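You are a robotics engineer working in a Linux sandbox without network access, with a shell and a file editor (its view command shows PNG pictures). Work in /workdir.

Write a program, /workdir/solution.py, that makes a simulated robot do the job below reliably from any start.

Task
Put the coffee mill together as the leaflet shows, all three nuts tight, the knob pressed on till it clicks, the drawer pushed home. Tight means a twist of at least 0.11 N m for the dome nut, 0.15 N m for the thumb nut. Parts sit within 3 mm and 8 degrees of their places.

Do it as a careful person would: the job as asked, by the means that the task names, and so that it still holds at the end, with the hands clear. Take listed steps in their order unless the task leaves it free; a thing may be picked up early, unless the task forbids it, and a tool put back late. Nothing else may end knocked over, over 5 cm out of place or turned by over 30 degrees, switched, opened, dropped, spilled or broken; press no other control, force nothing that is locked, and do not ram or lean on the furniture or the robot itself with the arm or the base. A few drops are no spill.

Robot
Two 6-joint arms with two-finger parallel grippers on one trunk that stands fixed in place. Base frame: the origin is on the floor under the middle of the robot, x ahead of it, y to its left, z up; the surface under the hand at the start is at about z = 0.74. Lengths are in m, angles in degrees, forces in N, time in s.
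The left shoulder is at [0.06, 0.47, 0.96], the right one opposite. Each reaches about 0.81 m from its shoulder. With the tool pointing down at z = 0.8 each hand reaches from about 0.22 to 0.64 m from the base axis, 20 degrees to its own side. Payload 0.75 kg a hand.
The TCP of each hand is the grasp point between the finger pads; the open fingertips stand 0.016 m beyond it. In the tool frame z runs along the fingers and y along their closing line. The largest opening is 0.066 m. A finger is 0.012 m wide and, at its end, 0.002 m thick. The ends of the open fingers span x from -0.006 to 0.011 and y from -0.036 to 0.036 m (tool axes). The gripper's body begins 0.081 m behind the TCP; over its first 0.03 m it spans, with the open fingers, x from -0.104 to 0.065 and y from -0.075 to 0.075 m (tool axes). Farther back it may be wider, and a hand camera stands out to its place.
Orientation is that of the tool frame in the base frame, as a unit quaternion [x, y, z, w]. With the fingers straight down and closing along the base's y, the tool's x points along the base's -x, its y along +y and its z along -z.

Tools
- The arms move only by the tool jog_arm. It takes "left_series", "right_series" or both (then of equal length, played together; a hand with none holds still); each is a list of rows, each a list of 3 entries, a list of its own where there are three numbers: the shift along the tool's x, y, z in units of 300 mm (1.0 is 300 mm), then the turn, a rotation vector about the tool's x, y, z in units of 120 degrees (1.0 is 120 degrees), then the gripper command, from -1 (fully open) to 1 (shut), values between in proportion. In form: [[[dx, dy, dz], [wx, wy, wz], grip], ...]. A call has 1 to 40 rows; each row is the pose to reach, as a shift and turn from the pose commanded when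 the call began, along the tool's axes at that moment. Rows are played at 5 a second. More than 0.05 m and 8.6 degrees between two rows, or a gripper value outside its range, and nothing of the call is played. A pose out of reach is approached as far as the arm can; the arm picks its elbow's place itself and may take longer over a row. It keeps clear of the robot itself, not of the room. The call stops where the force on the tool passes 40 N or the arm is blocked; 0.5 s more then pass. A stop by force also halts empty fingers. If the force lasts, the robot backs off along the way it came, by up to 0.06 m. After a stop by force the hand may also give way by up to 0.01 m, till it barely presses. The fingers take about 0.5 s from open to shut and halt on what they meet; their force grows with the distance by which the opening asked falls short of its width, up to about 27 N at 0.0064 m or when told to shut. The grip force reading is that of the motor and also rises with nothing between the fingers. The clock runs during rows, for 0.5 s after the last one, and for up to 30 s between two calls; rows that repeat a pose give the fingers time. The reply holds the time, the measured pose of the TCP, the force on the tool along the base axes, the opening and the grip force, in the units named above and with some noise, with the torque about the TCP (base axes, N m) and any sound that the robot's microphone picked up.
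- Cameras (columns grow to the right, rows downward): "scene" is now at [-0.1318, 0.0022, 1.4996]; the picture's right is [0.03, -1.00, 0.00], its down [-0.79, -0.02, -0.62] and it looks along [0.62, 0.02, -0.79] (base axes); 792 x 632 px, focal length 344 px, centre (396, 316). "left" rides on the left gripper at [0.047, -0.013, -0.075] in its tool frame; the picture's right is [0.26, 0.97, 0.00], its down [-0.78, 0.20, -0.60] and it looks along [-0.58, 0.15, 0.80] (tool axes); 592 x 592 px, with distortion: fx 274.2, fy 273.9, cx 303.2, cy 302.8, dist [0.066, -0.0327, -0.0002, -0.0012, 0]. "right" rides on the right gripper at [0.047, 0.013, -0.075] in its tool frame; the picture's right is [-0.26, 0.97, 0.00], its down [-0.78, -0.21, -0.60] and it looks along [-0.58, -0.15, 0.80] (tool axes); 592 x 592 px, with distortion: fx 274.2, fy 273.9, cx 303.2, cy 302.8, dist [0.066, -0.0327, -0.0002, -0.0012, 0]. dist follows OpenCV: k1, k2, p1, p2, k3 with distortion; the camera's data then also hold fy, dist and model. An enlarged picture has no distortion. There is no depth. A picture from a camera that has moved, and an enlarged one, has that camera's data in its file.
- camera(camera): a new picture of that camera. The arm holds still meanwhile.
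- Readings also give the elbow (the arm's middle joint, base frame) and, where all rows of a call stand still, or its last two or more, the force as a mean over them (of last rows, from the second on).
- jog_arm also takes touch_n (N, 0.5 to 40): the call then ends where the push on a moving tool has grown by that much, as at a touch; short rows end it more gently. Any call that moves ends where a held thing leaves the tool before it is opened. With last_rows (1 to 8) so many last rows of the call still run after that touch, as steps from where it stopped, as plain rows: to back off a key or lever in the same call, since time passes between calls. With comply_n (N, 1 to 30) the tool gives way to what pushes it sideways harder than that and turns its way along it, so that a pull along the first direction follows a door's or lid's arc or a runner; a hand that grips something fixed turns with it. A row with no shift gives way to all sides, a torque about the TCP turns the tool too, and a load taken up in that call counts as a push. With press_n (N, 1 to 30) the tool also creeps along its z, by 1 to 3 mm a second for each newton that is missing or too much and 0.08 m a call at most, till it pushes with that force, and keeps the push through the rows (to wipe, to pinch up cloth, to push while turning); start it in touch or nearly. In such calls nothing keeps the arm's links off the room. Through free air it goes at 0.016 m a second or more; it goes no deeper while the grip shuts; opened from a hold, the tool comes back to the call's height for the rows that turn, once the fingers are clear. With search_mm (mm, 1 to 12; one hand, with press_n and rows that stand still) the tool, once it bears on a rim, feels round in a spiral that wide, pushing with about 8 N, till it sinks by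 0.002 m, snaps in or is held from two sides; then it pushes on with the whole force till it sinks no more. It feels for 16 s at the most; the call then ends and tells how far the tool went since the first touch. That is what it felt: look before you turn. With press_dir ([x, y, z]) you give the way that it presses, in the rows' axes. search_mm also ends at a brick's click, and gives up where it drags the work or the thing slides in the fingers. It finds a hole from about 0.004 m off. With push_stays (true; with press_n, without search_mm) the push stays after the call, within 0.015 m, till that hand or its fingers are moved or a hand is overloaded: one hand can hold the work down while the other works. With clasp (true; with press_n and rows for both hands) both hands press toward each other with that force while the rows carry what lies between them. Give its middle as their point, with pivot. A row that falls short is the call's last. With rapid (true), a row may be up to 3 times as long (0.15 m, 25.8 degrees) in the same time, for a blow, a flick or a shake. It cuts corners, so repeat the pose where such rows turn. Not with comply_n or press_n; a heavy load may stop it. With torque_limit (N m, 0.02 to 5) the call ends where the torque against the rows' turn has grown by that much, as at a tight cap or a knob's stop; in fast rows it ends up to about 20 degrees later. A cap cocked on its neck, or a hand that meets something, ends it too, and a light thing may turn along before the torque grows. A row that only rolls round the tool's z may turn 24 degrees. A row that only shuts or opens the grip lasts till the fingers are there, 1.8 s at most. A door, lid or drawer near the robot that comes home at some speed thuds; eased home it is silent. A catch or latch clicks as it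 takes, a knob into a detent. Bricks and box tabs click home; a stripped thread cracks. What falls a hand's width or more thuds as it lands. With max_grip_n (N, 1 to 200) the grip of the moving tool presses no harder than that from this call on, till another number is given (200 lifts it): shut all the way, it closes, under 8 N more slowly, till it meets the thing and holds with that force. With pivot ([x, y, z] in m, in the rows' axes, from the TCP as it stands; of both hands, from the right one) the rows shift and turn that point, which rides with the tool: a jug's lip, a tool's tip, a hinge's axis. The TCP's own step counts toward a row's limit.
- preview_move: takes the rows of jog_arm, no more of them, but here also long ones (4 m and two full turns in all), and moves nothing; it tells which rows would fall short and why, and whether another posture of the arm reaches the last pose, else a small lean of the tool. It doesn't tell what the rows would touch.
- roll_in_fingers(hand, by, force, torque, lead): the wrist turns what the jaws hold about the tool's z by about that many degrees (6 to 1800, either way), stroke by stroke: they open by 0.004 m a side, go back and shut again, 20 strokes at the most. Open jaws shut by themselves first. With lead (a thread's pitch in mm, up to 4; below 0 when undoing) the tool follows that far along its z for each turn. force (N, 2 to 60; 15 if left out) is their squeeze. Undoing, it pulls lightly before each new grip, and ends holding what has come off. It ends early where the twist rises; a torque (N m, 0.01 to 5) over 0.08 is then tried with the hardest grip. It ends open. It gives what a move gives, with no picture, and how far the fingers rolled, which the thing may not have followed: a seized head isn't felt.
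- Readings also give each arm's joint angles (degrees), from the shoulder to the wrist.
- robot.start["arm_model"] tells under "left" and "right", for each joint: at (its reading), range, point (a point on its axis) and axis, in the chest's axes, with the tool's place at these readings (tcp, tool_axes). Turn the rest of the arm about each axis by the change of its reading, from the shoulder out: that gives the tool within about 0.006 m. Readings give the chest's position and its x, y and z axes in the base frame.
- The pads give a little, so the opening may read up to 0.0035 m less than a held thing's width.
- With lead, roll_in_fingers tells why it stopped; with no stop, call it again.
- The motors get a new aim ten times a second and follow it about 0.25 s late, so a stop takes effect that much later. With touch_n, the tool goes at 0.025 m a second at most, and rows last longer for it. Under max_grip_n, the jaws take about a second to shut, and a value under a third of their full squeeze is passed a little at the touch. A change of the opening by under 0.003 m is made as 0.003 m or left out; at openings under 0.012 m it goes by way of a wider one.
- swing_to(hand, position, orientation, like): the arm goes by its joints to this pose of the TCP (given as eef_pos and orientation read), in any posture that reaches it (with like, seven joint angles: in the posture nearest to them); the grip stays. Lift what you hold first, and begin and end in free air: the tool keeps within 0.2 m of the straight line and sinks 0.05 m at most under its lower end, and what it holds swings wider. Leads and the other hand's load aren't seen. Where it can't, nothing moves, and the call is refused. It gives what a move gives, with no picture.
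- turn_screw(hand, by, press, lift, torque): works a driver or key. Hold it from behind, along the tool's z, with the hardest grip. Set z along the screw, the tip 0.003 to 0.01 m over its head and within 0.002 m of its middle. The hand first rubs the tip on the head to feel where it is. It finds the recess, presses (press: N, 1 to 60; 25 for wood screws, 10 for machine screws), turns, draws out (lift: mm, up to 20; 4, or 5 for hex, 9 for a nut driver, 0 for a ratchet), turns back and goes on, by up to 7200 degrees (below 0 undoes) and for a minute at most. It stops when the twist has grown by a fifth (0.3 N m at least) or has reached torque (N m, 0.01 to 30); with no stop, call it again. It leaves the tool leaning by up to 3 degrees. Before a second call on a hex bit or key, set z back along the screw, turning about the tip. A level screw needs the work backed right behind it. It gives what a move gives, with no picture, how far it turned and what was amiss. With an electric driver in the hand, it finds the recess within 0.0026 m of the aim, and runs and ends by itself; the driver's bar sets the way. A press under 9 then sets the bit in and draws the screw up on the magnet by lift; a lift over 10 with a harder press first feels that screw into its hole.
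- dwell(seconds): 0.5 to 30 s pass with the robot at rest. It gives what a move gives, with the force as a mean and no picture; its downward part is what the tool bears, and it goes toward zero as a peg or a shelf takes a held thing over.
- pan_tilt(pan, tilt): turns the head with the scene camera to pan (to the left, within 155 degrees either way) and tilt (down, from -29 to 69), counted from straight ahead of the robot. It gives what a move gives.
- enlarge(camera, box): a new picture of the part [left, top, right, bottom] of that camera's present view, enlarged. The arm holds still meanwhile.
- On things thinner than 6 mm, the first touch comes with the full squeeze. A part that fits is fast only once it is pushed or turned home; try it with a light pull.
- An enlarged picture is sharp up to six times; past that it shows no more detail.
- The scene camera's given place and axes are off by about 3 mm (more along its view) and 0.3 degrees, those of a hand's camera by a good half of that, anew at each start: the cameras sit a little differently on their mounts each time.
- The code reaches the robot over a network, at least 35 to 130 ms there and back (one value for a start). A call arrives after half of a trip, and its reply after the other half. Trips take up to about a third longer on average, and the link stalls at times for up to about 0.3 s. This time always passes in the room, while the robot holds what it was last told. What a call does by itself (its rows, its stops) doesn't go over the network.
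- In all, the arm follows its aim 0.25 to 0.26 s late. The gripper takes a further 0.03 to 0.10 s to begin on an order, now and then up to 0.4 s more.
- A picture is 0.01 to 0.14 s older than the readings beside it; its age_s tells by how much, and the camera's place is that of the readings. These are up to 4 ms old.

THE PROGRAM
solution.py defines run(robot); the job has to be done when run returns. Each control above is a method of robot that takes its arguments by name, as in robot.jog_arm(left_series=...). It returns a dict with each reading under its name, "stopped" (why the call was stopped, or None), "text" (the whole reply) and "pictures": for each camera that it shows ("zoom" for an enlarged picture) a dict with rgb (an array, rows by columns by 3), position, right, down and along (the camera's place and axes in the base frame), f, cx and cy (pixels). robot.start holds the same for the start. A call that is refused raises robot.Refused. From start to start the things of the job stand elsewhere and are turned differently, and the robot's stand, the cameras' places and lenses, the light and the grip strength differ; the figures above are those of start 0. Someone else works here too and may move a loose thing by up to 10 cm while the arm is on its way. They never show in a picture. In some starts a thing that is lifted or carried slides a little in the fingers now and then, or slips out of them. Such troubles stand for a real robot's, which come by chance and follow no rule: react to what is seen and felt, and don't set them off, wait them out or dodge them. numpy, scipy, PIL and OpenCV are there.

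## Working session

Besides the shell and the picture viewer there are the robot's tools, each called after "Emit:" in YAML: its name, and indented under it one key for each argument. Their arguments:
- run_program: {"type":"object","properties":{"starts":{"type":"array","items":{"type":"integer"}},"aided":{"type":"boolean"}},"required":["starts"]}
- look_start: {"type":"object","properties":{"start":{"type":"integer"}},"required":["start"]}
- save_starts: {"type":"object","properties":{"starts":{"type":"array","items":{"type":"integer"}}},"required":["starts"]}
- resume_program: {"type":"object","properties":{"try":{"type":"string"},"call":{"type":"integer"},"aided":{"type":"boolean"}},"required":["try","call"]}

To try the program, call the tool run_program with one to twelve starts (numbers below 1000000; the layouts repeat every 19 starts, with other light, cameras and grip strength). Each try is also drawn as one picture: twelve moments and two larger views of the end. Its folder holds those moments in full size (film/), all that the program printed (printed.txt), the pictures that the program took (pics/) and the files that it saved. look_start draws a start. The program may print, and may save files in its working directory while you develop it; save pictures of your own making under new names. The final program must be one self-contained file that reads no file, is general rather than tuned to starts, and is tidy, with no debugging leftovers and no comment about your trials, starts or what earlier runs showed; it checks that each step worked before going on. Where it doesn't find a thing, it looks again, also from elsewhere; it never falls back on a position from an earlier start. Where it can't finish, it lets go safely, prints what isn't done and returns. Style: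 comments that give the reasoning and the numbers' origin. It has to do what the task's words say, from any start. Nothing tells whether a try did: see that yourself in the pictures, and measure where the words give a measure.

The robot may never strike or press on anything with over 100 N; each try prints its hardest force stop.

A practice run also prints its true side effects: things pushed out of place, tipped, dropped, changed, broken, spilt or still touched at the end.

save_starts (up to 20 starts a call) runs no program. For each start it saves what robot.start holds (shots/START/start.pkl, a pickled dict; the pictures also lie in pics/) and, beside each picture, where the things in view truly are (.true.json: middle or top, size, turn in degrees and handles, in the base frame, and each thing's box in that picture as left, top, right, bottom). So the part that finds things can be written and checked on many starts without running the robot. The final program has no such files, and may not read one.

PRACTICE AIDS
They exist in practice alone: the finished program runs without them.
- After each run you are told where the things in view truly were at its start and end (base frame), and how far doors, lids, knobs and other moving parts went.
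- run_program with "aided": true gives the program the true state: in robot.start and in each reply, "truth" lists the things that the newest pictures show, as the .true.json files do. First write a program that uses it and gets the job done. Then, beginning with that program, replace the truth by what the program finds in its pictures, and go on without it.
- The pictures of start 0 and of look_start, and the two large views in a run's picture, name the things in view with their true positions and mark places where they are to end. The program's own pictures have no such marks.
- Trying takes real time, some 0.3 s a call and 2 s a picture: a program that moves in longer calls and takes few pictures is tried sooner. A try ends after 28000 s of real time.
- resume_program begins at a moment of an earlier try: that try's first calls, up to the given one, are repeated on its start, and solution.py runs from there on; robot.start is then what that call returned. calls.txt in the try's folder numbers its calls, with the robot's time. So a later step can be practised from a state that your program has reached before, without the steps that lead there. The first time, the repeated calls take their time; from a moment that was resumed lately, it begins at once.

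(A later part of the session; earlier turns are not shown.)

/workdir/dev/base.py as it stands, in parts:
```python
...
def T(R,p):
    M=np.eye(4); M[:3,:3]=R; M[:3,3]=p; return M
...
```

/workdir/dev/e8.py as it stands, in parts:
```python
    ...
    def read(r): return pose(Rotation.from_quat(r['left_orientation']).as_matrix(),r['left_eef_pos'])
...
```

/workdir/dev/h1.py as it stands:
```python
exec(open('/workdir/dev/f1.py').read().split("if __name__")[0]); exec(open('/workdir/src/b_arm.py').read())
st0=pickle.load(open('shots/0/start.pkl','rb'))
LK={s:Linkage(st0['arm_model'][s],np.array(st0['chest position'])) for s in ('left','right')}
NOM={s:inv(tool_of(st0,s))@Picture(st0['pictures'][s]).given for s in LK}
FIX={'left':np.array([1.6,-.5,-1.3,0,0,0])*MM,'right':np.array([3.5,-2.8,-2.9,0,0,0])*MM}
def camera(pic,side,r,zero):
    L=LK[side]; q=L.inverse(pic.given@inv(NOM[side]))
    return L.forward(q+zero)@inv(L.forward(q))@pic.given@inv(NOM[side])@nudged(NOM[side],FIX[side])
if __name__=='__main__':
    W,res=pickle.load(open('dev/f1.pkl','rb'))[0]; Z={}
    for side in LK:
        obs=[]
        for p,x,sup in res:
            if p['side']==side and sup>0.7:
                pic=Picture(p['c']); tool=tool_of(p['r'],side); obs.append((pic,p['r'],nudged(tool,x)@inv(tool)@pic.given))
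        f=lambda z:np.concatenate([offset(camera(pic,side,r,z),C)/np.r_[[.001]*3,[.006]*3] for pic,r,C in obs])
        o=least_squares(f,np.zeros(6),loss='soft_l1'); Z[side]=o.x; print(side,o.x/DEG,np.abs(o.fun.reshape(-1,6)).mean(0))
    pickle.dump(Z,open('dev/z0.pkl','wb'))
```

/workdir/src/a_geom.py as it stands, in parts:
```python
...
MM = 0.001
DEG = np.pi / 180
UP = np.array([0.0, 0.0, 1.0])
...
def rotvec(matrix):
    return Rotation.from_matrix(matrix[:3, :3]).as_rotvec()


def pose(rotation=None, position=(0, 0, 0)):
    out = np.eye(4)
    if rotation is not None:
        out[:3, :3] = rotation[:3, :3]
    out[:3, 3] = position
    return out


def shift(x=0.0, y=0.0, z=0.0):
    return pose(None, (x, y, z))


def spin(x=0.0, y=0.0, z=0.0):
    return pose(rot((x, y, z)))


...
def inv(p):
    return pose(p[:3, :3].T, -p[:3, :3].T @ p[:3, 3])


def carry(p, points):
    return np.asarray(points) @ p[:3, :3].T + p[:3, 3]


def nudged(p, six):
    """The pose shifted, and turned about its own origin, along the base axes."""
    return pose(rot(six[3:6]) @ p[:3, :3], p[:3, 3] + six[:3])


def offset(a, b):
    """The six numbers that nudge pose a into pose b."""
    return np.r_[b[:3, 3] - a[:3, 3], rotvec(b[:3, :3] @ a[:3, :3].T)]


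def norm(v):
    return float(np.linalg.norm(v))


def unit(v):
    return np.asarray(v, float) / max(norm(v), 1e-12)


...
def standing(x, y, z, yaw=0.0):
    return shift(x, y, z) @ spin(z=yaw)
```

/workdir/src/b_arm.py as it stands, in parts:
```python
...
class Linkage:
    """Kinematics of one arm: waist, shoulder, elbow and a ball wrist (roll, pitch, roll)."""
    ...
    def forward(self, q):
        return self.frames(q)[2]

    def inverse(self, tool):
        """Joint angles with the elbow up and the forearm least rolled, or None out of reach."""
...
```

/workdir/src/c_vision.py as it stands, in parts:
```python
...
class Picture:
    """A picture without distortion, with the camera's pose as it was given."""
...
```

View /workdir/dev/m0.png

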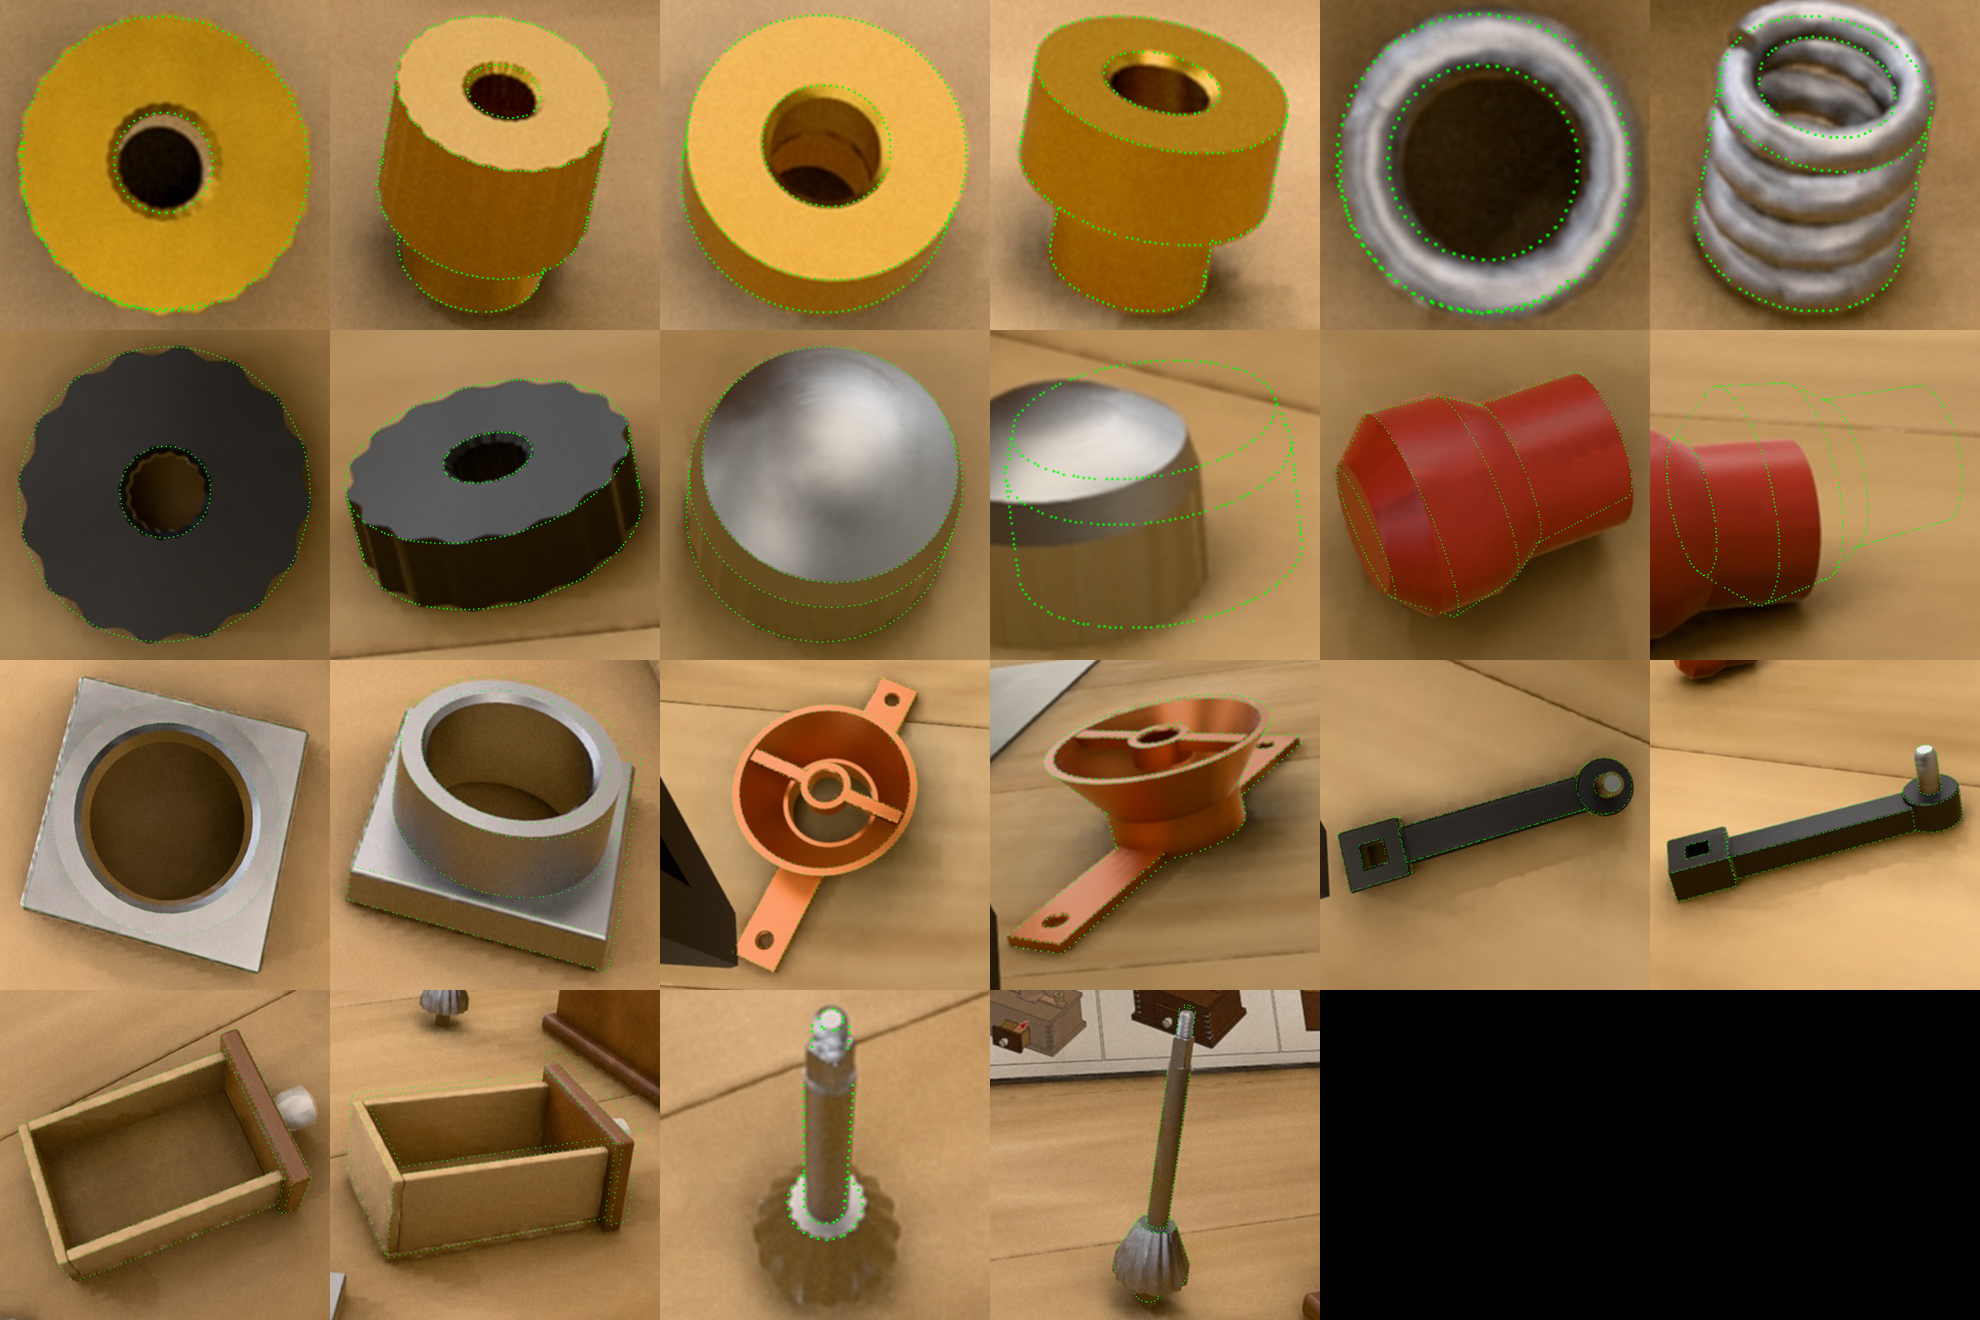

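```bash
cd /workdir; cat > dev/t.py <<'E'
exec(open('/workdir/dev/h1.py').read().split("if __name__=='__main__':\n    W")[0])
log,pics=pickle.load(open('runs/003_start0/e1.pkl','rb'))
for p in pics[1::2]:
    s=p['side']; T=Picture(p['c']).given@inv(NOM[s]); l=min([l for l in log if l['side']==s],key=lambda l:norm(l['r'][s+'_eef_pos']-T[:3,3]))
    print(p['tag'],s,(LK[s].inverse(T)/DEG).round(0),l['r'][s+'_joint angles'])
E
python dev/t.py; cat dev/f5.py | head -50
```

```text
ring burr_top_z left [ 28.  18. 112.  -0.  74.  -2.] [27.6, 17.6, 0.0, 112.4, -0.4, 74.0, -2.1]
ring burr_obl_z left [ 13. -66. 164.   9.  57. -20.] [13.0, -65.7, 0.0, 164.0, 9.2, 57.0, -20.0]
thumb nut_top_z left [ 8. 22. 89. -0. 93. -2.] [8.2, 22.2, 0.0, 88.9, -0.2, 93.1, -2.4]
thumb nut_obl_z left [  4. -37. 156.   6.  36. -10.] [4.1, -37.4, 0.0, 155.7, 5.5, 36.0, -9.5]
burr spring_top_z left [ 18.  34.  71.  -0. 100.  -2.] [18.2, 33.6, 0.0, 70.6, -0.1, 99.9, -2.0]
burr spring_obl_z left [ 16. -23. 147.   4.  29.  -7.] [16.3, -22.6, 0.0, 147.3, 4.2, 29.5, -6.8]
shaft bush_top_z left [ 21.  52.  35.   0. 106.  -1.] [21.4, 51.5, 0.0, 34.8, 0.0, 105.8, -1.2]
shaft bush_obl_z left [ 21.   1. 137.  22.   4. -24.] [20.6, 0.5, 0.0, 136.9, 21.2, 4.4, -22.9]
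cone burr_top_z left [ 36.  30.  58.  -2. 103.   2.] [35.8, 30.3, 0.0, 58.3, -2.2, 103.4, 2.4]
cone burr_obl_z left [ 38. -24. 151. -17.  15.  18.] [37.7, -23.8, 0.0, 151.1, -16.8, 14.9, 17.8]
grounds drawer_top_z left [ 45.   6. 109.  -3.  78.   6.] [44.9, 5.7, 0.0, 108.5, -3.0, 77.8, 6.0]
grounds drawer_obl_z left [ 96. -72. 166. -34.  69.  62.] [96.3, -71.7, 0.0, 166.3, -34.5, 69.1, 63.0]
mill case_top_z left [ 56.  46.  21.  -6. 126.   4.] [56.3, 46.4, 0.0, 20.5, -5.7, 125.6, 4.2]
mill case_obl_z left [ 64. -24. 146. -33.  25.  38.] [64.2, -24.0, 0.0, 145.4, -32.5, 25.8, 37.6]
mill crank_top_z right [34. 27. 93. -0. 85. -1.] [34.5, 26.5, 0.0, 92.4, -0.3, 85.5, -1.3]
mill crank_obl_z right [ 29. -32. 166.   9.  20. -15.] [30.0, -31.7, 0.0, 165.9, 8.2, 20.3, -13.2]
thrust collar_top_z right [12. 29. 92.  0. 83. -2.] [11.9, 29.0, 0.0, 92.1, 0.0, 83.5, -1.8]
thrust collar_obl_z right [  8. -19. 163.  17.  10. -22.] [8.3, -19.1, 0.0, 163.2, 15.7, 10.8, -20.4]
bean hopper_top_z right [ 17.  59.  20.   0. 117.  -1.] [17.1, 59.7, 0.0, 18.8, 0.1, 117.4, -0.6]
bean hopper_obl_z right [ 16.  -3. 146.  28.   2. -29.] [16.4, -2.8, 0.0, 146.0, 18.3, 1.7, -19.2]
crank knob_top_z right [41. 38. 72. -3. 85.  4.] [40.7, 38.5, 0.0, 71.7, -2.6, 85.3, 4.3]
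crank knob_obl_z right [ 45.   3. 153.  34. -12. -30.] [45.0, 2.8, 0.0, 152.5, -143.6, 12.0, 148.7]
dome nut_top_z right [52. 31. 91. -3. 74.  7.] [52.2, 30.9, 0.0, 91.2, -3.5, 74.4, 7.6]
dome nut_obl_z right [ 62. -15. 163.  87. -13. -76.] [62.8, -14.6, 0.0, 162.3, -91.7, 13.4, 102.6]
exec(open('/workdir/dev/viz.py').read())
import base
D=pickle.load(open('/workdir/dev/f4.pkl','rb'))
start=pickle.load(open('/workdir/shots/0/start.pkl','rb'))
def lever(k,q):
    M,J=k.fk(q,True)
    return J[2,:]   # torque per N downward at the TCP
for (st,side),L in D.items():
    k=base.Kin(start,side)
    # given mount: constant + base-frame shift?
    A=np.vstack([np.c_[np.eye(3),l['tool'][:3,:3].T] for l in L]); b=np.concatenate([l['mount'][:3,3] for l in L])
    sol=np.linalg.lstsq(A,b,rcond=None)[0]
    rr=np.array([rotvec(l['mount']) for l in L])/DEG
    print(st,side,'mount',(sol*1000).round(2),'res',(1000*(A@sol-b)).std().round(2),rr.mean(0).round(2),rr.std(0).round(2))
    for l in L: l['q']=k.ik(l['tool'],l['q']); l['qc']=k.ik(l['cmd'],l['q'])
    m0=pose(rot(rr.mean(0)*DEG),sol[:3])
    for name in ['joints','joints+sag','joints+sag+play','cart']:
        def resid(v,raw=False):
            out=[]
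            for l in L:
                q=l['q']+v[:6]
                if 'sag' in name: 
                    g=lever(k,l['q']); q=q+v[15:21]*g
                if 'play' in name: q=q+v[21:27]*(l['qc']-l['q'])*50
                tool=k.fk(q)
                if name=='cart': tool=nudged(k.fk(l['q']),v[:6])
                cam=tool@twist(v[6:12])@m0
                Wt=nudged(l['W'],np.r_[v[12:14],0,0,0,v[14]])
                meas=Wt@inv(l['W'])@nudged(l['tool'],l['x'])@l['mount']@inv(m0)
                e=offset(cam@inv(m0),meas)
                out.append(e if raw else np.linalg.solve(np.linalg.cholesky(l['cov']*0.25+np.diag([.0003**2]*3+[.001**2]*3)),e))
            if raw: return np.array(out)
            return np.r_[np.concatenate(out),v/np.r_[[.05]*6,[.002]*3,[.004]*3,.001,.001,.01,[.1]*6,[.02]*6]]
        r=least_squares(resid,np.zeros(27),loss='soft_l1'); e=resid(r.x,True)
        print('  ',name,'rms',(np.median(np.abs(e),0)*1.48*[1000,1000,1000,57,57,57]).round(2),'off',(r.x[:6]/DEG).round(2),'mnt',(r.x[6:9]*1000).round(1),(r.x[9:12]/DEG).round(2),(r.x[15:21]/DEG).round(1) if 'sag' in name else '',(r.x[21:]*50).round(2) if 'play' in name else '')
    X=np.array([l['x'] for l in L])*[1000,1000,1000,57,57,57]; print('   raw mean',X.mean(0).round(1),'sd',X.std(0).round(1))
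```

```bash
cd /workdir
cat >> src/b_arm.py <<'E'

    def margin(self, q):
        """How far the posture is from the joints' ends, a stretched elbow and a straight wrist."""
        return min((q - self.limits[0]).min(), (self.limits[1] - q).min(), q[2] - self.crank - 8 * DEG,
                   q[4] - 12 * DEG, 168 * DEG - q[2], 88 * DEG - abs(q[3]))


class Trouble(Exception):
    """A step went wrong in a way that another look and another try may mend."""


class Arm:
    """One arm. Poses and joint angles are the true ones, as far as the calibration knows them."""

    ROW_SHIFT, ROW_TURN = 0.045, 8 * DEG  # just under the robot's limits for one row
    OPEN = 0.066
    # Waist, forearm roll and wrist roll stand still in a descent. They break loose only once
    # the command leads by this much (measured by stepping each joint).
    STICKING = np.array([0.16, 0, 0, 0.25, 0, 0.25]) * DEG

    def __init__(self, robot, side):
        start = robot.start
        self.robot, self.side = robot, side
        self.links = Linkage(start["arm_model"][side], np.array(start["chest position"]))
        self.zero = np.zeros(6)  # true joint angles less the read ones
        self.note(start)
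        self.command, self.opening = self.read.copy(), self.OPEN
        self.given_mount = self.mount = inv(self.read) @ Picture(start["pictures"][side]).given

    def note(self, reply):
        side = self.side
        self.read = pose(Rotation.from_quat(reply[side + "_orientation"]).as_matrix(), reply[side + "_eef_pos"])
        self.joints = np.array(reply[side + "_joint angles"])[Linkage.JOINTS] * DEG
        self.gap, self.force = reply[side + "_finger_gap"], np.array(reply[side + "_wrist_force"])
        self.torque = np.array(reply[side + "_torque"])
        self.stopped, self.text = reply["stopped"], reply["text"]

    def correction(self, joints, zero):
        """What turns a pose as read into the true one."""
        return self.links.forward(joints + zero) @ inv(self.links.forward(joints))

    @property
    def tool(self):
        return self.correction(self.joints, self.zero) @ self.read

    @property
    def posture(self):
        exact = self.links.inverse(self.tool)
        rough = self.joints + self.zero
        return exact if exact is not None and np.abs(exact - rough).max() < DEG else rough

    def reach(self, tool):
        """The posture for a tool pose if it is a comfortable one, else None."""
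        q = self.links.inverse(tool)
        return q if q is not None and self.links.margin(q - self.zero) > 0 else None

    # -------- plain moves

    def play(self, commands, **options):
        """Send commanded poses, adding rows where a step is too long. Tells whether all were played."""
        poses = []
        for goal in commands:
            last = poses[-1] if poses else self.command
            step = offset(last, goal)
            n = int(max(norm(step[:3]) / self.ROW_SHIFT, norm(step[3:]) / self.ROW_TURN)) + 1
            poses += [nudged(last, step * (k + 1) / n) for k in range(n)]
        grip = float(np.clip(1 - 2 * self.opening / self.OPEN, -1, 1))
        for first in range(0, len(poses), 40):
            batch = poses[first:first + 40]
            moves = [inv(self.command) @ p for p in batch]
            rows = [[(m[:3, 3] / 0.3).tolist(), (rotvec(m) / (120 * DEG)).tolist(), grip] for m in moves]
            self.note(self.robot.jog_arm(**{self.side + "_series": rows}, **options))
            self.command = batch[-1]
            if self.stopped or "out of reach" in self.text:
                self.command = self.read.copy()
                return False
        return True

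    def commanded(self, q):
        return self.links.forward(q - self.zero)

    def follow(self, postures, speed=0.2):
        """Pass through the postures, setting off and arriving gently: the soft joints would swing."""
        postures = np.array([self.posture, *postures])
        poses = [self.links.forward(q) for q in postures]
        steps = [offset(a, b) for a, b in zip(poses, poses[1:])]
        # A turn of one radian takes as long as 0.3 m of way.
        length = np.r_[0, np.cumsum([max(norm(s[:3]), 0.3 * norm(s[3:]), 1e-6) for s in steps])]
        rows = int(length[-1] / speed * 5) + 4
        pace = np.minimum(np.minimum(np.arange(rows) + 1, rows - np.arange(rows) - 0.5), 3.5)
        marks = np.cumsum(pace) / pace.sum() * length[-1]
        path = np.array([np.interp(marks, length, joint) for joint in postures.T]).T
        return self.play([self.commanded(q) for q in path])

    def set_opening(self, opening, **options):
        self.opening = opening
        self.play([self.command], **options)

    # -------- exact moves

    def lead(self):
        """How far the command is ahead of each joint."""
        q = self.links.inverse(self.command)
        return np.zeros(6) if q is None else np.clip(q + self.zero - self.posture, -3 * DEG, 3 * DEG)

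    def miss(self, goal, point):
        """What is missing for a point of the tool to be where it is at the goal."""
        return carry(goal, point) - carry(self.tool, point)

    def step(self, goal, point=(0, 0, 0), rows=3, square=0.5 * DEG):
        """One slow step that puts a point of the tool on its place at the goal.

        Friction makes each joint trail its command, so the lead that the last step ended with is
        kept. A tilt of less than square is left alone: mending it would unsettle the position."""
        here, now = self.tool, self.posture
        if norm(offset(here, goal)[3:]) < square:
            goal = nudged(here, np.r_[self.miss(goal, point), 0, 0, 0])
        wanted = self.links.inverse(goal)
        if wanted is None:
            raise Trouble(f"the {self.side} hand cannot reach there")
        lead, change = self.lead(), wanted - now
        end = wanted + np.where(self.STICKING > 0, 0, lead)
        extra = np.where(np.abs(change) > self.STICKING / 6, np.sign(change), 0) * self.STICKING
        path = [now + lead + (end + extra - now - lead) * np.sin(np.pi / 2 * (k + 1) / rows) for k in range(rows)]
        if extra.any():
            path += [end + extra, end]
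        return self.play([self.commanded(q) for q in path])
E
cat > dev/e8.py <<'E'
import pickle
np.set_printoptions(precision=4, suppress=True, linewidth=200)
def run(robot):
    rng=np.random.default_rng(0)
    for side,sg in (('left',1),('right',-1)):
        a=Arm(robot,side)
        for i,(X,Y,Z,yaw,t) in enumerate([(.33,0,.92,-50,0),(.33,0,.84,10,0),(.45,.3,.75,0,0),(.62,.1,.75,-35,35),(.3,.3,.75,60,0),(.4,0,.84,-20,0)]):
            C=standing(X,Y*sg,Z,yaw*sg*DEG)@spin(y=np.pi-t*DEG)
            q=a.reach(shift(z=.045)@C); up=np.array([0,-6*DEG,0,0,0,0])
            a.follow([a.posture+2*up,q+up,q])
            u=unit((C[:3,3]-a.links.shoulder)*[1,1,0]); B=np.array([u,np.cross(UP,u),UP]); out=[]
            robot.dwell(seconds=1)
            for d in (30,18,10,5,2,0,0):
                G=shift(z=d*MM)@C; a.step(G); out.append(str((B@a.miss(G,(0,0,0))/MM).round(1)))
            print(side,i,*out,(B@offset(a.tool,C)[3:]/DEG).round(2),(a.lead()/DEG).round(2),B@a.force)
        a.follow([a.posture+2*up,a.reach(standing(.4,.42*sg,1.05)@spin(y=np.pi))])
E
cat src/a_geom.py src/b_arm.py src/c_vision.py dev/e8.py > solution.py
```

```text
(no output)
```

Emit:
run_program:
  starts: [8]
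  aided: true

```text
start 8: the program ran to its end; ended at 204 s after 110 calls; force stops 6, the hardest at 59 N; side effects: none; picture: runs/011_start8/film.png
truly, at the start (base frame, m): mill case middle [0.427, 0.036, 0.786], turned -2.0 degrees; cone burr middle [0.426, 0.439, 0.796], turned -79.0 degrees; ring burr middle [0.329, 0.29, 0.751], turned -37.0 degrees; bean hopper middle [0.535, -0.197, 0.759], turned 170.0 degrees; shaft bush middle [0.555, 0.45, 0.749], turned -99.0 degrees; thrust collar middle [0.331, -0.296, 0.744], turned -112.0 degrees; mill crank middle [0.324, -0.089, 0.752], turned 25.0 degrees; grounds drawer middle [0.507, 0.215, 0.76], turned 117.0 degrees; thumb nut middle [0.368, 0.413, 0.751], turned -153.0 degrees; thumb nut middle [0.404, -0.184, 0.751], turned -144.0 degrees; dome nut middle [0.328, -0.415, 0.748], turned -48.0 degrees; crank knob middle [0.5, -0.427, 0.753], turned -70.0 degrees; parts block middle [0.5, 0.39, 0.752], turned -90.0 degrees
truly, at the end (base frame, m): mill case middle [0.427, 0.036, 0.786], turned -2.0 degrees; cone burr middle [0.426, 0.439, 0.796], turned -79.0 degrees; ring burr middle [0.331, 0.281, 0.751], turned -35.0 degrees; bean hopper middle [0.535, -0.197, 0.759], turned 170.0 degrees; shaft bush middle [0.555, 0.45, 0.749], turned -99.0 degrees; thrust collar middle [0.331, -0.3, 0.744], turned -109.0 degrees; mill crank middle [0.324, -0.089, 0.752], turned 25.0 degrees; grounds drawer middle [0.507, 0.215, 0.76], turned 117.0 degrees; thumb nut middle [0.368, 0.413, 0.751], turned -153.0 degrees; thumb nut middle [0.404, -0.184, 0.751], turned -144.0 degrees; dome nut middle [0.328, -0.415, 0.748], turned -48.0 degrees; crank knob middle [0.5, -0.427,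 0.753], turned -70.0 degrees; parts block middle [0.5, 0.39, 0.752], turned -90.0 degrees
left 0 [-0.3  1.   0.7] [ 0.1 -0.4  1.6] [-0.8  0.  -2.7] [0.4 0.1 1.2] [-0.  -0.1 -1. ] [-0.4  0.1 -0.9] [0.3 0.1 1.4] [-0.28 -0.2   0.05] [-0.02  0.28  0.7   0.03 -0.48 -0.02] [ 6.2505 -0.3626  5.9   ]
left 1 [ 0.7 -0.2  1.9] [-0.8 -0.4 -1.6] [ 0.3 -0.4  1.5] [ 0.2 -0.3 -0.3] [-0.   0.   0.1] [-0.  -0.1 -0.5] [ 0.2 -0.1  0. ] [ 0.01 -0.26  0.13] [ 0.01  0.57  0.51  0.   -0.32  0.01] [0.1365 0.0369 5.    ]
left 2 [0.3 1.6 0.6] [-0.1  1.8 -0.2] [-0.1  2.6  0.2] [-0.1  2.2 -1.7] [-0.2  2.2 -4.6] [-0.5  2.1 -6.5] [-0.4  2.1 -6.7] [ 0.47  0.08 -0.8 ] [-0. -0.  0.  0. -0. -0.] [-2.3011  0.5244  3.3   ]
left 3 [ 0.5 -0.   0.4] [-0.3 -0.2 -0.1] [-0.3  0.1 -0.5] [-1.7 -0.1 -4.2] [-3. -0. -7.] [-3.9 -0.2 -8.9] [-4.4 -0.1 -8.7] [-0.11  1.11 -0.04] [-0.03  2.42  0.62  0.25  0.02 -0.22] [ 2.4718  0.7939 21.2   ]
left 4 [ 2.8 -1.1  1.2] [ 3.  -1.5 -0.2] [-0.4 -1.1 -0.8] [-1.  -1.8 -1.8] [-0.9 -1.5 -4.9] [-1.  -1.6 -6.9] [-0.8 -1.4 -7. ] [-0.26  0.25  0.41] [ 0.  0.  0.  0. -0.  0.] [-1.7205  0.0071  3.6   ]
left 5 [-0.5  0.1 -0.6] [ 1.2 -0.7  5.4] [ 0.5 -0.4 -2.4] [-1.6 -0.2 -3.9] [ 0.6 -0.3  1.6] [ 0.6 -0.3  1.8] [ 0.7 -0.1  0.8] [-0.41 -0.24  0.04] [-0.02  0.08 -0.44  0.08  0.22 -0.03] [-9.2609 -1.1985  1.5   ]
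right 0 [-1.7  0.5 -2.9] [-0.7 -0.6  3.3] [ 0.5 -0.1  3.3] [ 0.7 -0.2 -1.4] [-0.8 -0.1 -4.2] [ 0.  -0.4  2. ] [0.9 0.7 2. ] [ 0.37 -0.26 -0.05] [ 0.09 -0.11  0.36 -0.04 -0.12  0.09] [-16.3477  -0.0524  -3.1   ]
right 1 [-1.2  0.5 -2.4] [ 0.  -0.1  0.3] [ 0.1  0.2 -0.2] [0.3 0.4 1.5] [ 0.1  0.6 -0.1] [-0.1  0.3 -1.2] [0.1 0.5 1.4] [ 0.62  0.03 -0.02] [-0.05  0.49  0.24  0.32  0.23 -0.15] [-5.8429  0.333   2.2   ]
right 2 [ 0.7 -1.8  2. ] [ 1.6 -2.1  0.4] [ 2.3 -1.8  1.5] [ 0.4 -1.8 -2.5] [-0.7 -2.1 -5.3] [-2.  -2.1 -6.9] [-1.5 -1.7 -7.3] [-0.39  0.54 -2.64] [-0.  0. -0.  0.  0. -0.] [-2.6514  0.1737  4.9   ]
right 3 [-0.1  1.1 -0.2] [-0.   1.1  1.3] [ 0.2  1.8 -0.5] [-0.8  1.3 -4. ] [-2.7  1.  -7. ] [-3.5  1.1 -8.4] [-3.7  1.1 -8.5] [0.25 0.92 0.23] [-0.01  2.38  0.47  0.73 -0.07 -0.7 ] [-15.614   -0.2322  19.3   ]
right 4 [ 0.2  0.2 -0.8] [-0.2  0.2  0. ] [-3.9 -1.5 -3.8] [-1.  -0.6 -2.7] [-1.2 -0.8 -5.8] [-1.4 -0.7 -7.7] [-1.2 -0.9 -7.8] [-0.19  0.42  0.  ] [ 0. -0.  0.  0.  0.  0.] [-2.2477  0.9788  2.6   ]
right 5 [0.3 1.5 2.1] [-1.4 -0.1 -1.3] [1.2 1.4 4.2] [ 1.3  0.2 -1.2] [-0.1  1.7 -0.9] [-1.4  0.9  0.8] [-1.1  1.   0.7] [0.56 0.58 0.19] [-0.04 -0.26  0.19  0.41  0.27 -0.33] [21.8881  0.2858  6.6   ]
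```

```bash
cd /workdir; python - <<'E'
s=open('src/b_arm.py').read()
a=s.index("    def step(self, goal")
s=s[:a]+'''    def step(self, goal, point=(0, 0, 0), way=-UP, square=False, rows=3):
        """One slow step along way that puts a point of the tool on its place at the goal.

        Shoulder and elbow stick so much that a change of their direction costs up to 15 mm. They
        therefore only ever go on along way, with the lead that they have. The sideways miss is
        mended by the waist and by a slight nod of the wrist. With square, the rolls are set too."""
        here, now, lead = self.tool, self.posture, self.lead()
        miss = self.miss(goal, point)
        ahead, squared = self.links.inverse(shift(*(way * max(miss @ way, MM))) @ here), self.links.inverse(goal)
        if ahead is None or squared is None:
            raise Trouble(f"the {self.side} hand cannot reach there")
        change = np.zeros(6)
        if square:
            rolls = (squared - ahead) * [0, 0, 0, 1, 0, 1]
            change = np.where(np.abs(rolls) > 0.15 * DEG, rolls, 0)
        means = np.array([ahead - now, *np.eye(6)[[0, 4]] * 0.1 * DEG])
        start, *ends = (carry(self.links.forward(now + change + m), point) for m in (0, *means))
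        effects, miss = (np.array(ends) - start).T, miss + carry(self.links.forward(now), point) - start
        shares = np.linalg.solve(effects, miss)
        if shares[0] < 0:
            across = np.eye(3) - np.outer(way, way)
            shares = np.r_[0, np.linalg.lstsq(across @ effects[:, 1:], across @ miss, rcond=None)[0]]
        change = change + shares @ means
        end = change + np.where(self.STICKING > 0, 0, lead)
        extra = np.where(np.abs(change) > self.STICKING / 6, np.sign(change), 0) * self.STICKING
        path = [lead + (end + extra - lead) * np.sin(np.pi / 2 * (k + 1) / rows) for k in range(rows)]
        return self.play([self.commanded(now + q) for q in path + [end + extra, end]])
'''
s=s.replace("np.array([0.16, 0, 0, 0.25, 0, 0.25])","np.array([0.16, 0, 0, 0.25, 0.25, 0.25])")
open('src/b_arm.py','w').write(s)
s=open('dev/e8.py').read()
s=s.replace(".75,",".79,").replace("a.follow([a.posture+2*up,q+up,q])","a.follow([a.posture+2*up,q+up,q+np.array([0,.5,.5,0,-.2,0])*DEG])").replace("a.step(G)","a.step(G,square=d>8)").replace("2,0,0)","2,0)").replace("(.45,.3,.79","(.45,.1,.85").replace("(.62,.1,.79","(.62,.1,.81").replace("(.3,.3,.79","(.3,.2,.77")
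open('dev/e8.py','w').write(s)
E
cat src/a_geom.py src/b_arm.py src/c_vision.py dev/e8.py > solution.py
```

```text
(no output)
```

Emit:
run_program:
  starts: [8]
  aided: true

```text
start 8: the program ran to its end; ended at 193 s after 98 calls; force stops 0; side effects: none; picture: runs/012_start8/film.png
truly, at the start (base frame, m): mill case middle [0.427, 0.036, 0.786], turned -2.0 degrees; cone burr middle [0.426, 0.439, 0.796], turned -79.0 degrees; ring burr middle [0.329, 0.29, 0.751], turned -37.0 degrees; bean hopper middle [0.535, -0.197, 0.759], turned 170.0 degrees; shaft bush middle [0.555, 0.45, 0.749], turned -99.0 degrees; thrust collar middle [0.331, -0.296, 0.744], turned -112.0 degrees; mill crank middle [0.324, -0.089, 0.752], turned 25.0 degrees; grounds drawer middle [0.507, 0.215, 0.76], turned 117.0 degrees; thumb nut middle [0.368, 0.413, 0.751], turned -153.0 degrees; thumb nut middle [0.404, -0.184, 0.751], turned -144.0 degrees; dome nut middle [0.328, -0.415, 0.748], turned -48.0 degrees; crank knob middle [0.5, -0.427, 0.753], turned -70.0 degrees; parts block middle [0.5, 0.39, 0.752], turned -90.0 degrees
truly, at the end (base frame, m): mill case middle [0.427, 0.036, 0.786], turned -2.0 degrees; cone burr middle [0.426, 0.439, 0.796], turned -79.0 degrees; ring burr middle [0.329, 0.29, 0.751], turned -37.0 degrees; bean hopper middle [0.535, -0.197, 0.759], turned 170.0 degrees; shaft bush middle [0.555, 0.45, 0.749], turned -99.0 degrees; thrust collar middle [0.331, -0.296, 0.744], turned -112.0 degrees; mill crank middle [0.324, -0.089, 0.752], turned 25.0 degrees; grounds drawer middle [0.507, 0.215, 0.76], turned 117.0 degrees; thumb nut middle [0.368, 0.413, 0.751], turned -153.0 degrees; thumb nut middle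 [0.404, -0.184, 0.751], turned -144.0 degrees; dome nut middle [0.328, -0.415, 0.748], turned -48.0 degrees; crank knob middle [0.5, -0.427, 0.753], turned -70.0 degrees; parts block middle [0.5, 0.39, 0.752], turned -90.0 degrees
left 0 [-1.2 -0.5  0.1] [ 1.5 -0.   0.4] [ 1.6 -0.4  2.3] [ 0.7  0.2 -1.2] [-1.  -0.5 -1.9] [ 0.4  0.  -0.3] [-0.4  -0.42  0.16] [ 0.    0.22  0.53 -0.01 -0.21  0.06] [-6.6122 -0.4675  0.4   ]
left 1 [ 0.6 -0.1  1.5] [-0.4 -0.6 -0.9] [1.7 0.7 1.4] [-0.  -0.4  1. ] [ 0.6 -0.4 -0.5] [ 0.5 -0.3  0.5] [-0.46 -0.17  0.13] [ 0.03  0.36  0.41  0.   -0.1   0.1 ] [ 5.7671 -0.2002  4.5   ]
left 2 [-1.4  0.   2.1] [-0.6  0.2 -1.8] [1.2 0.2 2.7] [-0.8  0.6 -0.4] [-0.2 -0.3 -1. ] [-0.4  0.9 -0.3] [0.09 0.24 0.  ] [-0.09  0.56  0.19  0.   -0.01 -0.01] [5.7536 0.9089 4.8   ]
left 3 [0.5 1.2 2.1] [ 0.1  0.9 -1. ] [0.4 1.4 0.2] [4.3 1.1 4.6] [1.3 1.2 0.3] [0.4 1.4 0.2] [ 1.27  0.11 -0.32] [-0.    0.43  0.07 -0.72  0.19  0.51] [-4.1881 -0.0101  2.2   ]
left 4 [-1.  -0.6  0.8] [ 0.2 -0.4 -0.1] [-0.4 -0.   0.4] [-0.2  0.2 -0.1] [-0.3 -0.5  0.1] [-0.1  0.1  0. ] [ 0.09  0.45 -0.  ] [-0.03  0.88  0.24  0.04 -0.04 -0.05] [-3.7288 -0.4311  3.5   ]
left 5 [-0.8  0.7 -0.1] [ 3.  -0.2  0.6] [ 0.5 -0.1 -1.1] [ 1.6 -0.3  0. ] [1.1 1.2 5.4] [-0.1  0.1  1.1] [-0.09 -0.4   0.04] [-0.03 -0.27  0.92  0.08 -0.53 -0.04] [10.9984  0.1881  3.1   ]
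right 0 [-1.4  0.1 -0.3] [1.2 0.2 2.5] [-1.8  0.8 -2.3] [1.9 0.4 2.4] [ 0.1 -0.3  0. ] [ 0.4  1.1 -0.2] [ 1.07 -0.47 -0.05] [ 0.09  0.12  0.36  0.09 -0.09  0.11] [ 5.7063 -0.2961  4.2   ]
right 1 [-0.6  1.  -1.9] [ 1.2 -0.5  2.6] [-0.3  0.6 -0.7] [-0.3  0.7 -0.8] [ 0.3  0.6 -0.4] [0.4 0.8 1.1] [ 0.71 -0.17 -0.24] [ 0.03  0.34  0.36  0.16 -0.01  0.03] [6.0402 0.1264 4.5   ]
right 2 [0.4 0.3 1. ] [ 2.7 -0.4  0.4] [1.  0.3 1.1] [ 1.1  0.1 -1. ] [-0.3 -0.1 -1.6] [ 3.6 -0.1  3. ] [-0.14 -0.98 -0.11] [-0.02  0.33  0.14  0.02 -0.1  -0.01] [-6.2129 -0.4472  2.    ]
right 3 [-0.6  0.4  0.7] [ 1.  -1.   0.8] [1.6 0.  0.7] [ 0.8 -1.1  0.8] [ 1.6 -0.7  0.1] [ 0.5 -0.6  1.7] [-0.7  -0.13 -0.12] [ 0.06  0.19  0.32 -0.63 -0.14  0.58] [-0.219  -0.6943  3.6   ]
right 4 [1.2 0.1 1. ] [-1.8  0.4 -0.5] [0.4 0.  0.6] [1.6 0.9 0.6] [-0.1  0.   0.1] [-0.6  0.2 -0.5] [ 0.36  0.54 -0.25] [ 0.05  0.69  0.23 -0.04  0.06  0.08] [-0.407   0.3072  6.3   ]
right 5 [ 1.1 -0.1  2.7] [-1.2  0.3  0.6] [ 0.5  0.3 -1.7] [0.8 0.7 5.4] [-0.   0.7  2.1] [0.2 0.6 0.3] [ 0.49 -0.32 -0.17] [ 0.06 -0.17 -0.05  0.    0.11 -0.01] [-2.5668 -0.3762  0.4   ]
```

```bash
cd /workdir; cat > dev/e9.py <<'E'
import pickle
np.set_printoptions(precision=4, suppress=True, linewidth=200)
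def run(robot):
    a=Arm(robot,'left')
    C=standing(.38,0,.86,-50*DEG)@spin(y=np.pi)
    q=a.reach(C); up=np.array([0,-6*DEG,0,0,0,0]); a.follow([a.posture+up,q+up,q])
    u=unit((C[:3,3]-a.links.shoulder)*[1,1,0]); B=np.array([u,np.cross(UP,u),UP])
    def show(t): print(t,(B@(a.tool-C)[:3,3]/MM).round(1),'lead',(a.lead()/DEG).round(2),'f',(B@a.force).round(0),'tq',(B@a.torque).round(2))
    show('0'); a.note(robot.dwell(seconds=10)); show('dwell')
    for amp,n in ((0,3),(.01,1),(.3,1),(.3,6),(5,1),(5,6)):
        for k in range(5):
            c=a.command.copy(); a.play([c@spin(z=(-1)**k*amp*DEG*(i+1)/n) for i in range(n)]); show((amp,n))
E
cat src/a_geom.py src/b_arm.py src/c_vision.py dev/e9.py > solution.py
```

```text
(no output)
```

Emit:
run_program:
  starts: [8]
  aided: true

```text
start 8: the program ran to its end; ended at 51 s after 32 calls; force stops 0; side effects: none; picture: runs/013_start8/film.png
truly, at the start (base frame, m): mill case middle [0.427, 0.036, 0.786], turned -2.0 degrees; cone burr middle [0.426, 0.439, 0.796], turned -79.0 degrees; ring burr middle [0.329, 0.29, 0.751], turned -37.0 degrees; bean hopper middle [0.535, -0.197, 0.759], turned 170.0 degrees; shaft bush middle [0.555, 0.45, 0.749], turned -99.0 degrees; thrust collar middle [0.331, -0.296, 0.744], turned -112.0 degrees; mill crank middle [0.324, -0.089, 0.752], turned 25.0 degrees; grounds drawer middle [0.507, 0.215, 0.76], turned 117.0 degrees; thumb nut middle [0.368, 0.413, 0.751], turned -153.0 degrees; thumb nut middle [0.404, -0.184, 0.751], turned -144.0 degrees; dome nut middle [0.328, -0.415, 0.748], turned -48.0 degrees; crank knob middle [0.5, -0.427, 0.753], turned -70.0 degrees; parts block middle [0.5, 0.39, 0.752], turned -90.0 degrees
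truly, at the end (base frame, m): mill case middle [0.427, 0.036, 0.786], turned -2.0 degrees; cone burr middle [0.426, 0.439, 0.796], turned -79.0 degrees; ring burr middle [0.329, 0.29, 0.751], turned -37.0 degrees; bean hopper middle [0.535, -0.197, 0.759], turned 170.0 degrees; thrust collar middle [0.331, -0.296, 0.744], turned -112.0 degrees; mill crank middle [0.324, -0.089, 0.752], turned 25.0 degrees; grounds drawer middle [0.507, 0.215, 0.76], turned 117.0 degrees; thumb nut middle [0.368, 0.413, 0.751], turned -153.0 degrees; thumb nut middle [0.404, -0.184, 0.751], turned -144.0 degrees; dome nut middle [0.328, -0.415, 0.748], turned -48.0 degrees; crank knob middle [0.5, -0.427, 0.753], turned -70.0 degrees; coffee mill leaflet middle [0.771, 0.021, 0.873], turned -82.0 degrees; parts block middle [0.5, 0.39, 0.752], turned -90.0 degrees
  0.6 3.1] lead [ 0.    0.13  0.34  0.18 -0.18 -0.12] f [-6. -1.  1.] tq [-0.02  0.04 -0.03]
(0.01, 1) [1.  0.6 3. ] lead [ 0.    0.13  0.33  0.18 -0.16 -0.13] f [-7.  0.  2.] tq [-0.02  0.05 -0.05]
(0.01, 1) [1.  0.5 2.7] lead [ 0.01  0.02  0.48  0.12 -0.3  -0.1 ] f [-6. -0.  1.] tq [-0.01  0.03 -0.02]
(0.01, 1) [1.  0.5 2.6] lead [ 0.01  0.02  0.46  0.12 -0.29 -0.11] f [-7.  0.  1.] tq [-0.02  0.02 -0.02]
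(0.3, 1) [1.  0.2 2.5] lead [ 0.03 -0.03  0.54 -0.04 -0.35  0.04] f [-5. -1.  1.] tq [ 0.1  -0.15  0.03]
(0.3, 1) [1.  0.2 2.4] lead [ 0.03 -0.03  0.53 -0.04 -0.34  0.34] f [-6.  0.  1.] tq [ 0.09 -0.08  0.01]
(0.3, 1) [0.9 0.2 2.4] lead [ 0.04 -0.01  0.48 -0.04 -0.31  0.04] f [-5. -1.  1.] tq [ 0.09 -0.08 -0.01]
(0.3, 1) [0.9 0.2 2.3] lead [ 0.04 -0.01  0.46 -0.04 -0.3   0.34] f [-5. -0.  0.] tq [ 0.09 -0.11  0.01]
(0.3, 1) [0.8 0.3 2.2] lead [ 0.04  0.01  0.4  -0.04 -0.26  0.05] f [-5. -1.  1.] tq [ 0.1  -0.12 -0.01]
(0.3, 6) [0.9 0.3 2.2] lead [ 0.01 -0.1   0.61  0.06 -0.42 -0.29] f [-14.   0.  -1.] tq [ 0.08 -0.14  0.02]
(0.3, 6) [0.9 0.3 2.1] lead [ 0.01 -0.1   0.6   0.06 -0.4   0.01] f [ 2. -0.  3.] tq [0.07 0.1  0.  ]
(0.3, 6) [0.8 0.4 1.8] lead [ 0.02 -0.06  0.47  0.06 -0.31 -0.28] f [0. 0. 2.] tq [0.09 0.11 0.04]
(0.3, 6) [0.3 0.5 1.4] lead [ 0.03  0.06  0.15  0.06 -0.11  0.02] f [ 1. -0.  2.] tq [0.05 0.09 0.04]
(0.3, 6) [0.3 0.5 1.3] lead [ 0.05 -0.05  0.35  0.   -0.3  -0.25] f [-12.  -1.  -1.] tq [ 0.07 -0.2   0.03]
(5, 1) [0.3 0.6 0.6] lead [ 0.06 -0.07  0.26  0.   -0.18 -0.42] f [-3.  1.  1.] tq [-0.07  0.12  0.06]
(5, 1) [0.3 1.  0.5] lead [ 0.01 -0.1   0.29  0.26 -0.2  -0.07] f [-0.  0.  2.] tq [-0.08  0.19 -0.02]
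(5, 1) [0.3 1.  0.4] lead [ 0.01 -0.09  0.25  0.26 -0.17 -0.45] f [-2.  0.  1.] tq [-0.1   0.08  0.06]
(5, 1) [0.  0.9 1. ] lead [ 0.03 -0.1   0.38  0.2  -0.4   0.32] f [-24.  -1.  -2.] tq [ 0.1  -0.36 -0.03]
(5, 1) [0.1 0.9 1. ] lead [ 0.02 -0.12  0.42  0.2  -0.41 -0.59] f [2. 1. 1.] tq [-0.12  0.31  0.05]
(5, 6) [0.1 1.2 0.9] lead [ 0.01 -0.15  0.46  0.31 -0.46 -0.48] f [ 3. -0.  2.] tq [-0.1   0.28  0.07]
(5, 6) [-0.1  0.8  0.7] lead [ 0.03 -0.18  0.48  0.15 -0.51  0.35] f [-23.  -0.  -2.] tq [ 0.1  -0.33 -0.04]
(5, 6) [-0.   1.   0.8] lead [-0.01 -0.12  0.38  0.31 -0.41 -0.5 ] f [-18.   0.  -1.] tq [-0.11 -0.04  0.04]
(5, 6) [0.3 0.6 0.1] lead [-0.03 -0.1   0.21  0.26 -0.12  0.28] f [-3.  1.  1.] tq [-0.08 -0.01 -0.01]
(5, 6) [0.1 0.5 1.1] lead [-0.   -0.22  0.63  0.16 -0.61 -0.38] f [-13.   1.  -0.] tq [-0.11  0.09  0.02]
```

```bash
cd /workdir; head -12 runs/013_start8/printed.txt
```

```text
0 [0.8 0.8 5.5] lead [ 0.03  0.49  0.12  0.14 -0.16 -0.08] f [-15.  -0.   2.] tq [ 0.02  0.1  -0.01]
dwell [1.1 0.4 4.2] lead [-0.02  0.14  0.53  0.18 -0.38 -0.14] f [-9.  0.  2.] tq [-0.05  0.03 -0.02]
(0, 3) [1.1 0.4 4. ] lead [-0.02  0.13  0.51  0.18 -0.35 -0.14] f [-9. -0.  2.] tq [0.01 0.04 0.  ]
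(0, 3) [1.1 0.3 3.8] lead [-0.03  0.14  0.45  0.18 -0.3  -0.15] f [-9.  0.  1.] tq [-0.02  0.04 -0.04]
(0, 3) [1.2 0.3 3.7] lead [-0.03  0.11  0.49  0.18 -0.31 -0.15] f [-8.  1.  1.] tq [-0.07  0.05 -0.05]
(0, 3) [1.1 0.6 3.5] lead [-0.    0.12  0.44  0.18 -0.27 -0.12] f [-7.  0.  2.] tq [-0.03 -0.01 -0.02]
(0, 3) [1.  0.6 3.4] lead [ 0.    0.15  0.38  0.18 -0.23 -0.12] f [-7.  1.  0.] tq [-0.01  0.02 -0.02]
(0.01, 1) [1.  0.6 3.3] lead [ 0.    0.14  0.37  0.18 -0.21 -0.13] f [-6. -1.  1.] tq [-0.01  0.03 -0.02]
(0.01, 1) [1.  0.6 3.1] lead [ 0.    0.13  0.34  0.18 -0.18 -0.12] f [-6. -1.  1.] tq [-0.02  0.04 -0.03]
(0.01, 1) [1.  0.6 3. ] lead [ 0.    0.13  0.33  0.18 -0.16 -0.13] f [-7.  0.  2.] tq [-0.02  0.05 -0.05]
(0.01, 1) [1.  0.5 2.7] lead [ 0.01  0.02  0.48  0.12 -0.3  -0.1 ] f [-6. -0.  1.] tq [-0.01  0.03 -0.02]
(0.01, 1) [1.  0.5 2.6] lead [ 0.01  0.02  0.46  0.12 -0.29 -0.11] f [-7.  0.  1.] tq [-0.02  0.02 -0.02]
```

```bash
cd /workdir; cat > dev/e9.py <<'E'
import pickle
np.set_printoptions(precision=1, suppress=True, linewidth=200)
def run(robot):
    for side,sg in (('left',1),('right',-1)):
        a=Arm(robot,side)
        for i,(X,Y,Z,yaw,t,mode) in enumerate([(.32,0,.92,-50,0,0),(.32,0,.92,-50,0,1),(.32,0,.92,-50,0,2),(.38,0,.84,-20,0,1),(.3,.1,.80,-20,0,1)]):
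            C=standing(X,Y*sg,Z,yaw*sg*DEG)@spin(y=np.pi-t*DEG)
            q=a.reach(shift(z=.04)@C); up=np.array([0,-6*DEG,0,0,0,0])
            a.follow([a.posture+up,q+up,q])
            u=unit((C[:3,3]-a.links.shoulder)*[1,1,0]); B=np.array([u,np.cross(UP,u),UP]); out=[]
            for k in range(14):
                e=B@a.miss(C,(0,0,0)); g=0.5*(mode>0)*(k>1)
                d=B.T@np.r_[e[:2]*g,-.003]; n=3 if mode==2 else 1
                a.play([shift(*(d*(j+1)/n))@a.command for j in range(n)]); out.append(B@a.miss(C,(0,0,0))/MM)
            out=np.array(out); print(side,i,mode); print(' r',out[:,0]); print(' t',out[:,1]); print(' dz',np.diff(out[:,2]))
        a.follow([a.posture+2*up,a.reach(standing(.4,.42*sg,1.05)@spin(y=np.pi))])
E
cat src/a_geom.py src/b_arm.py src/c_vision.py dev/e9.py > solution.py
```

```text
(no output)
```

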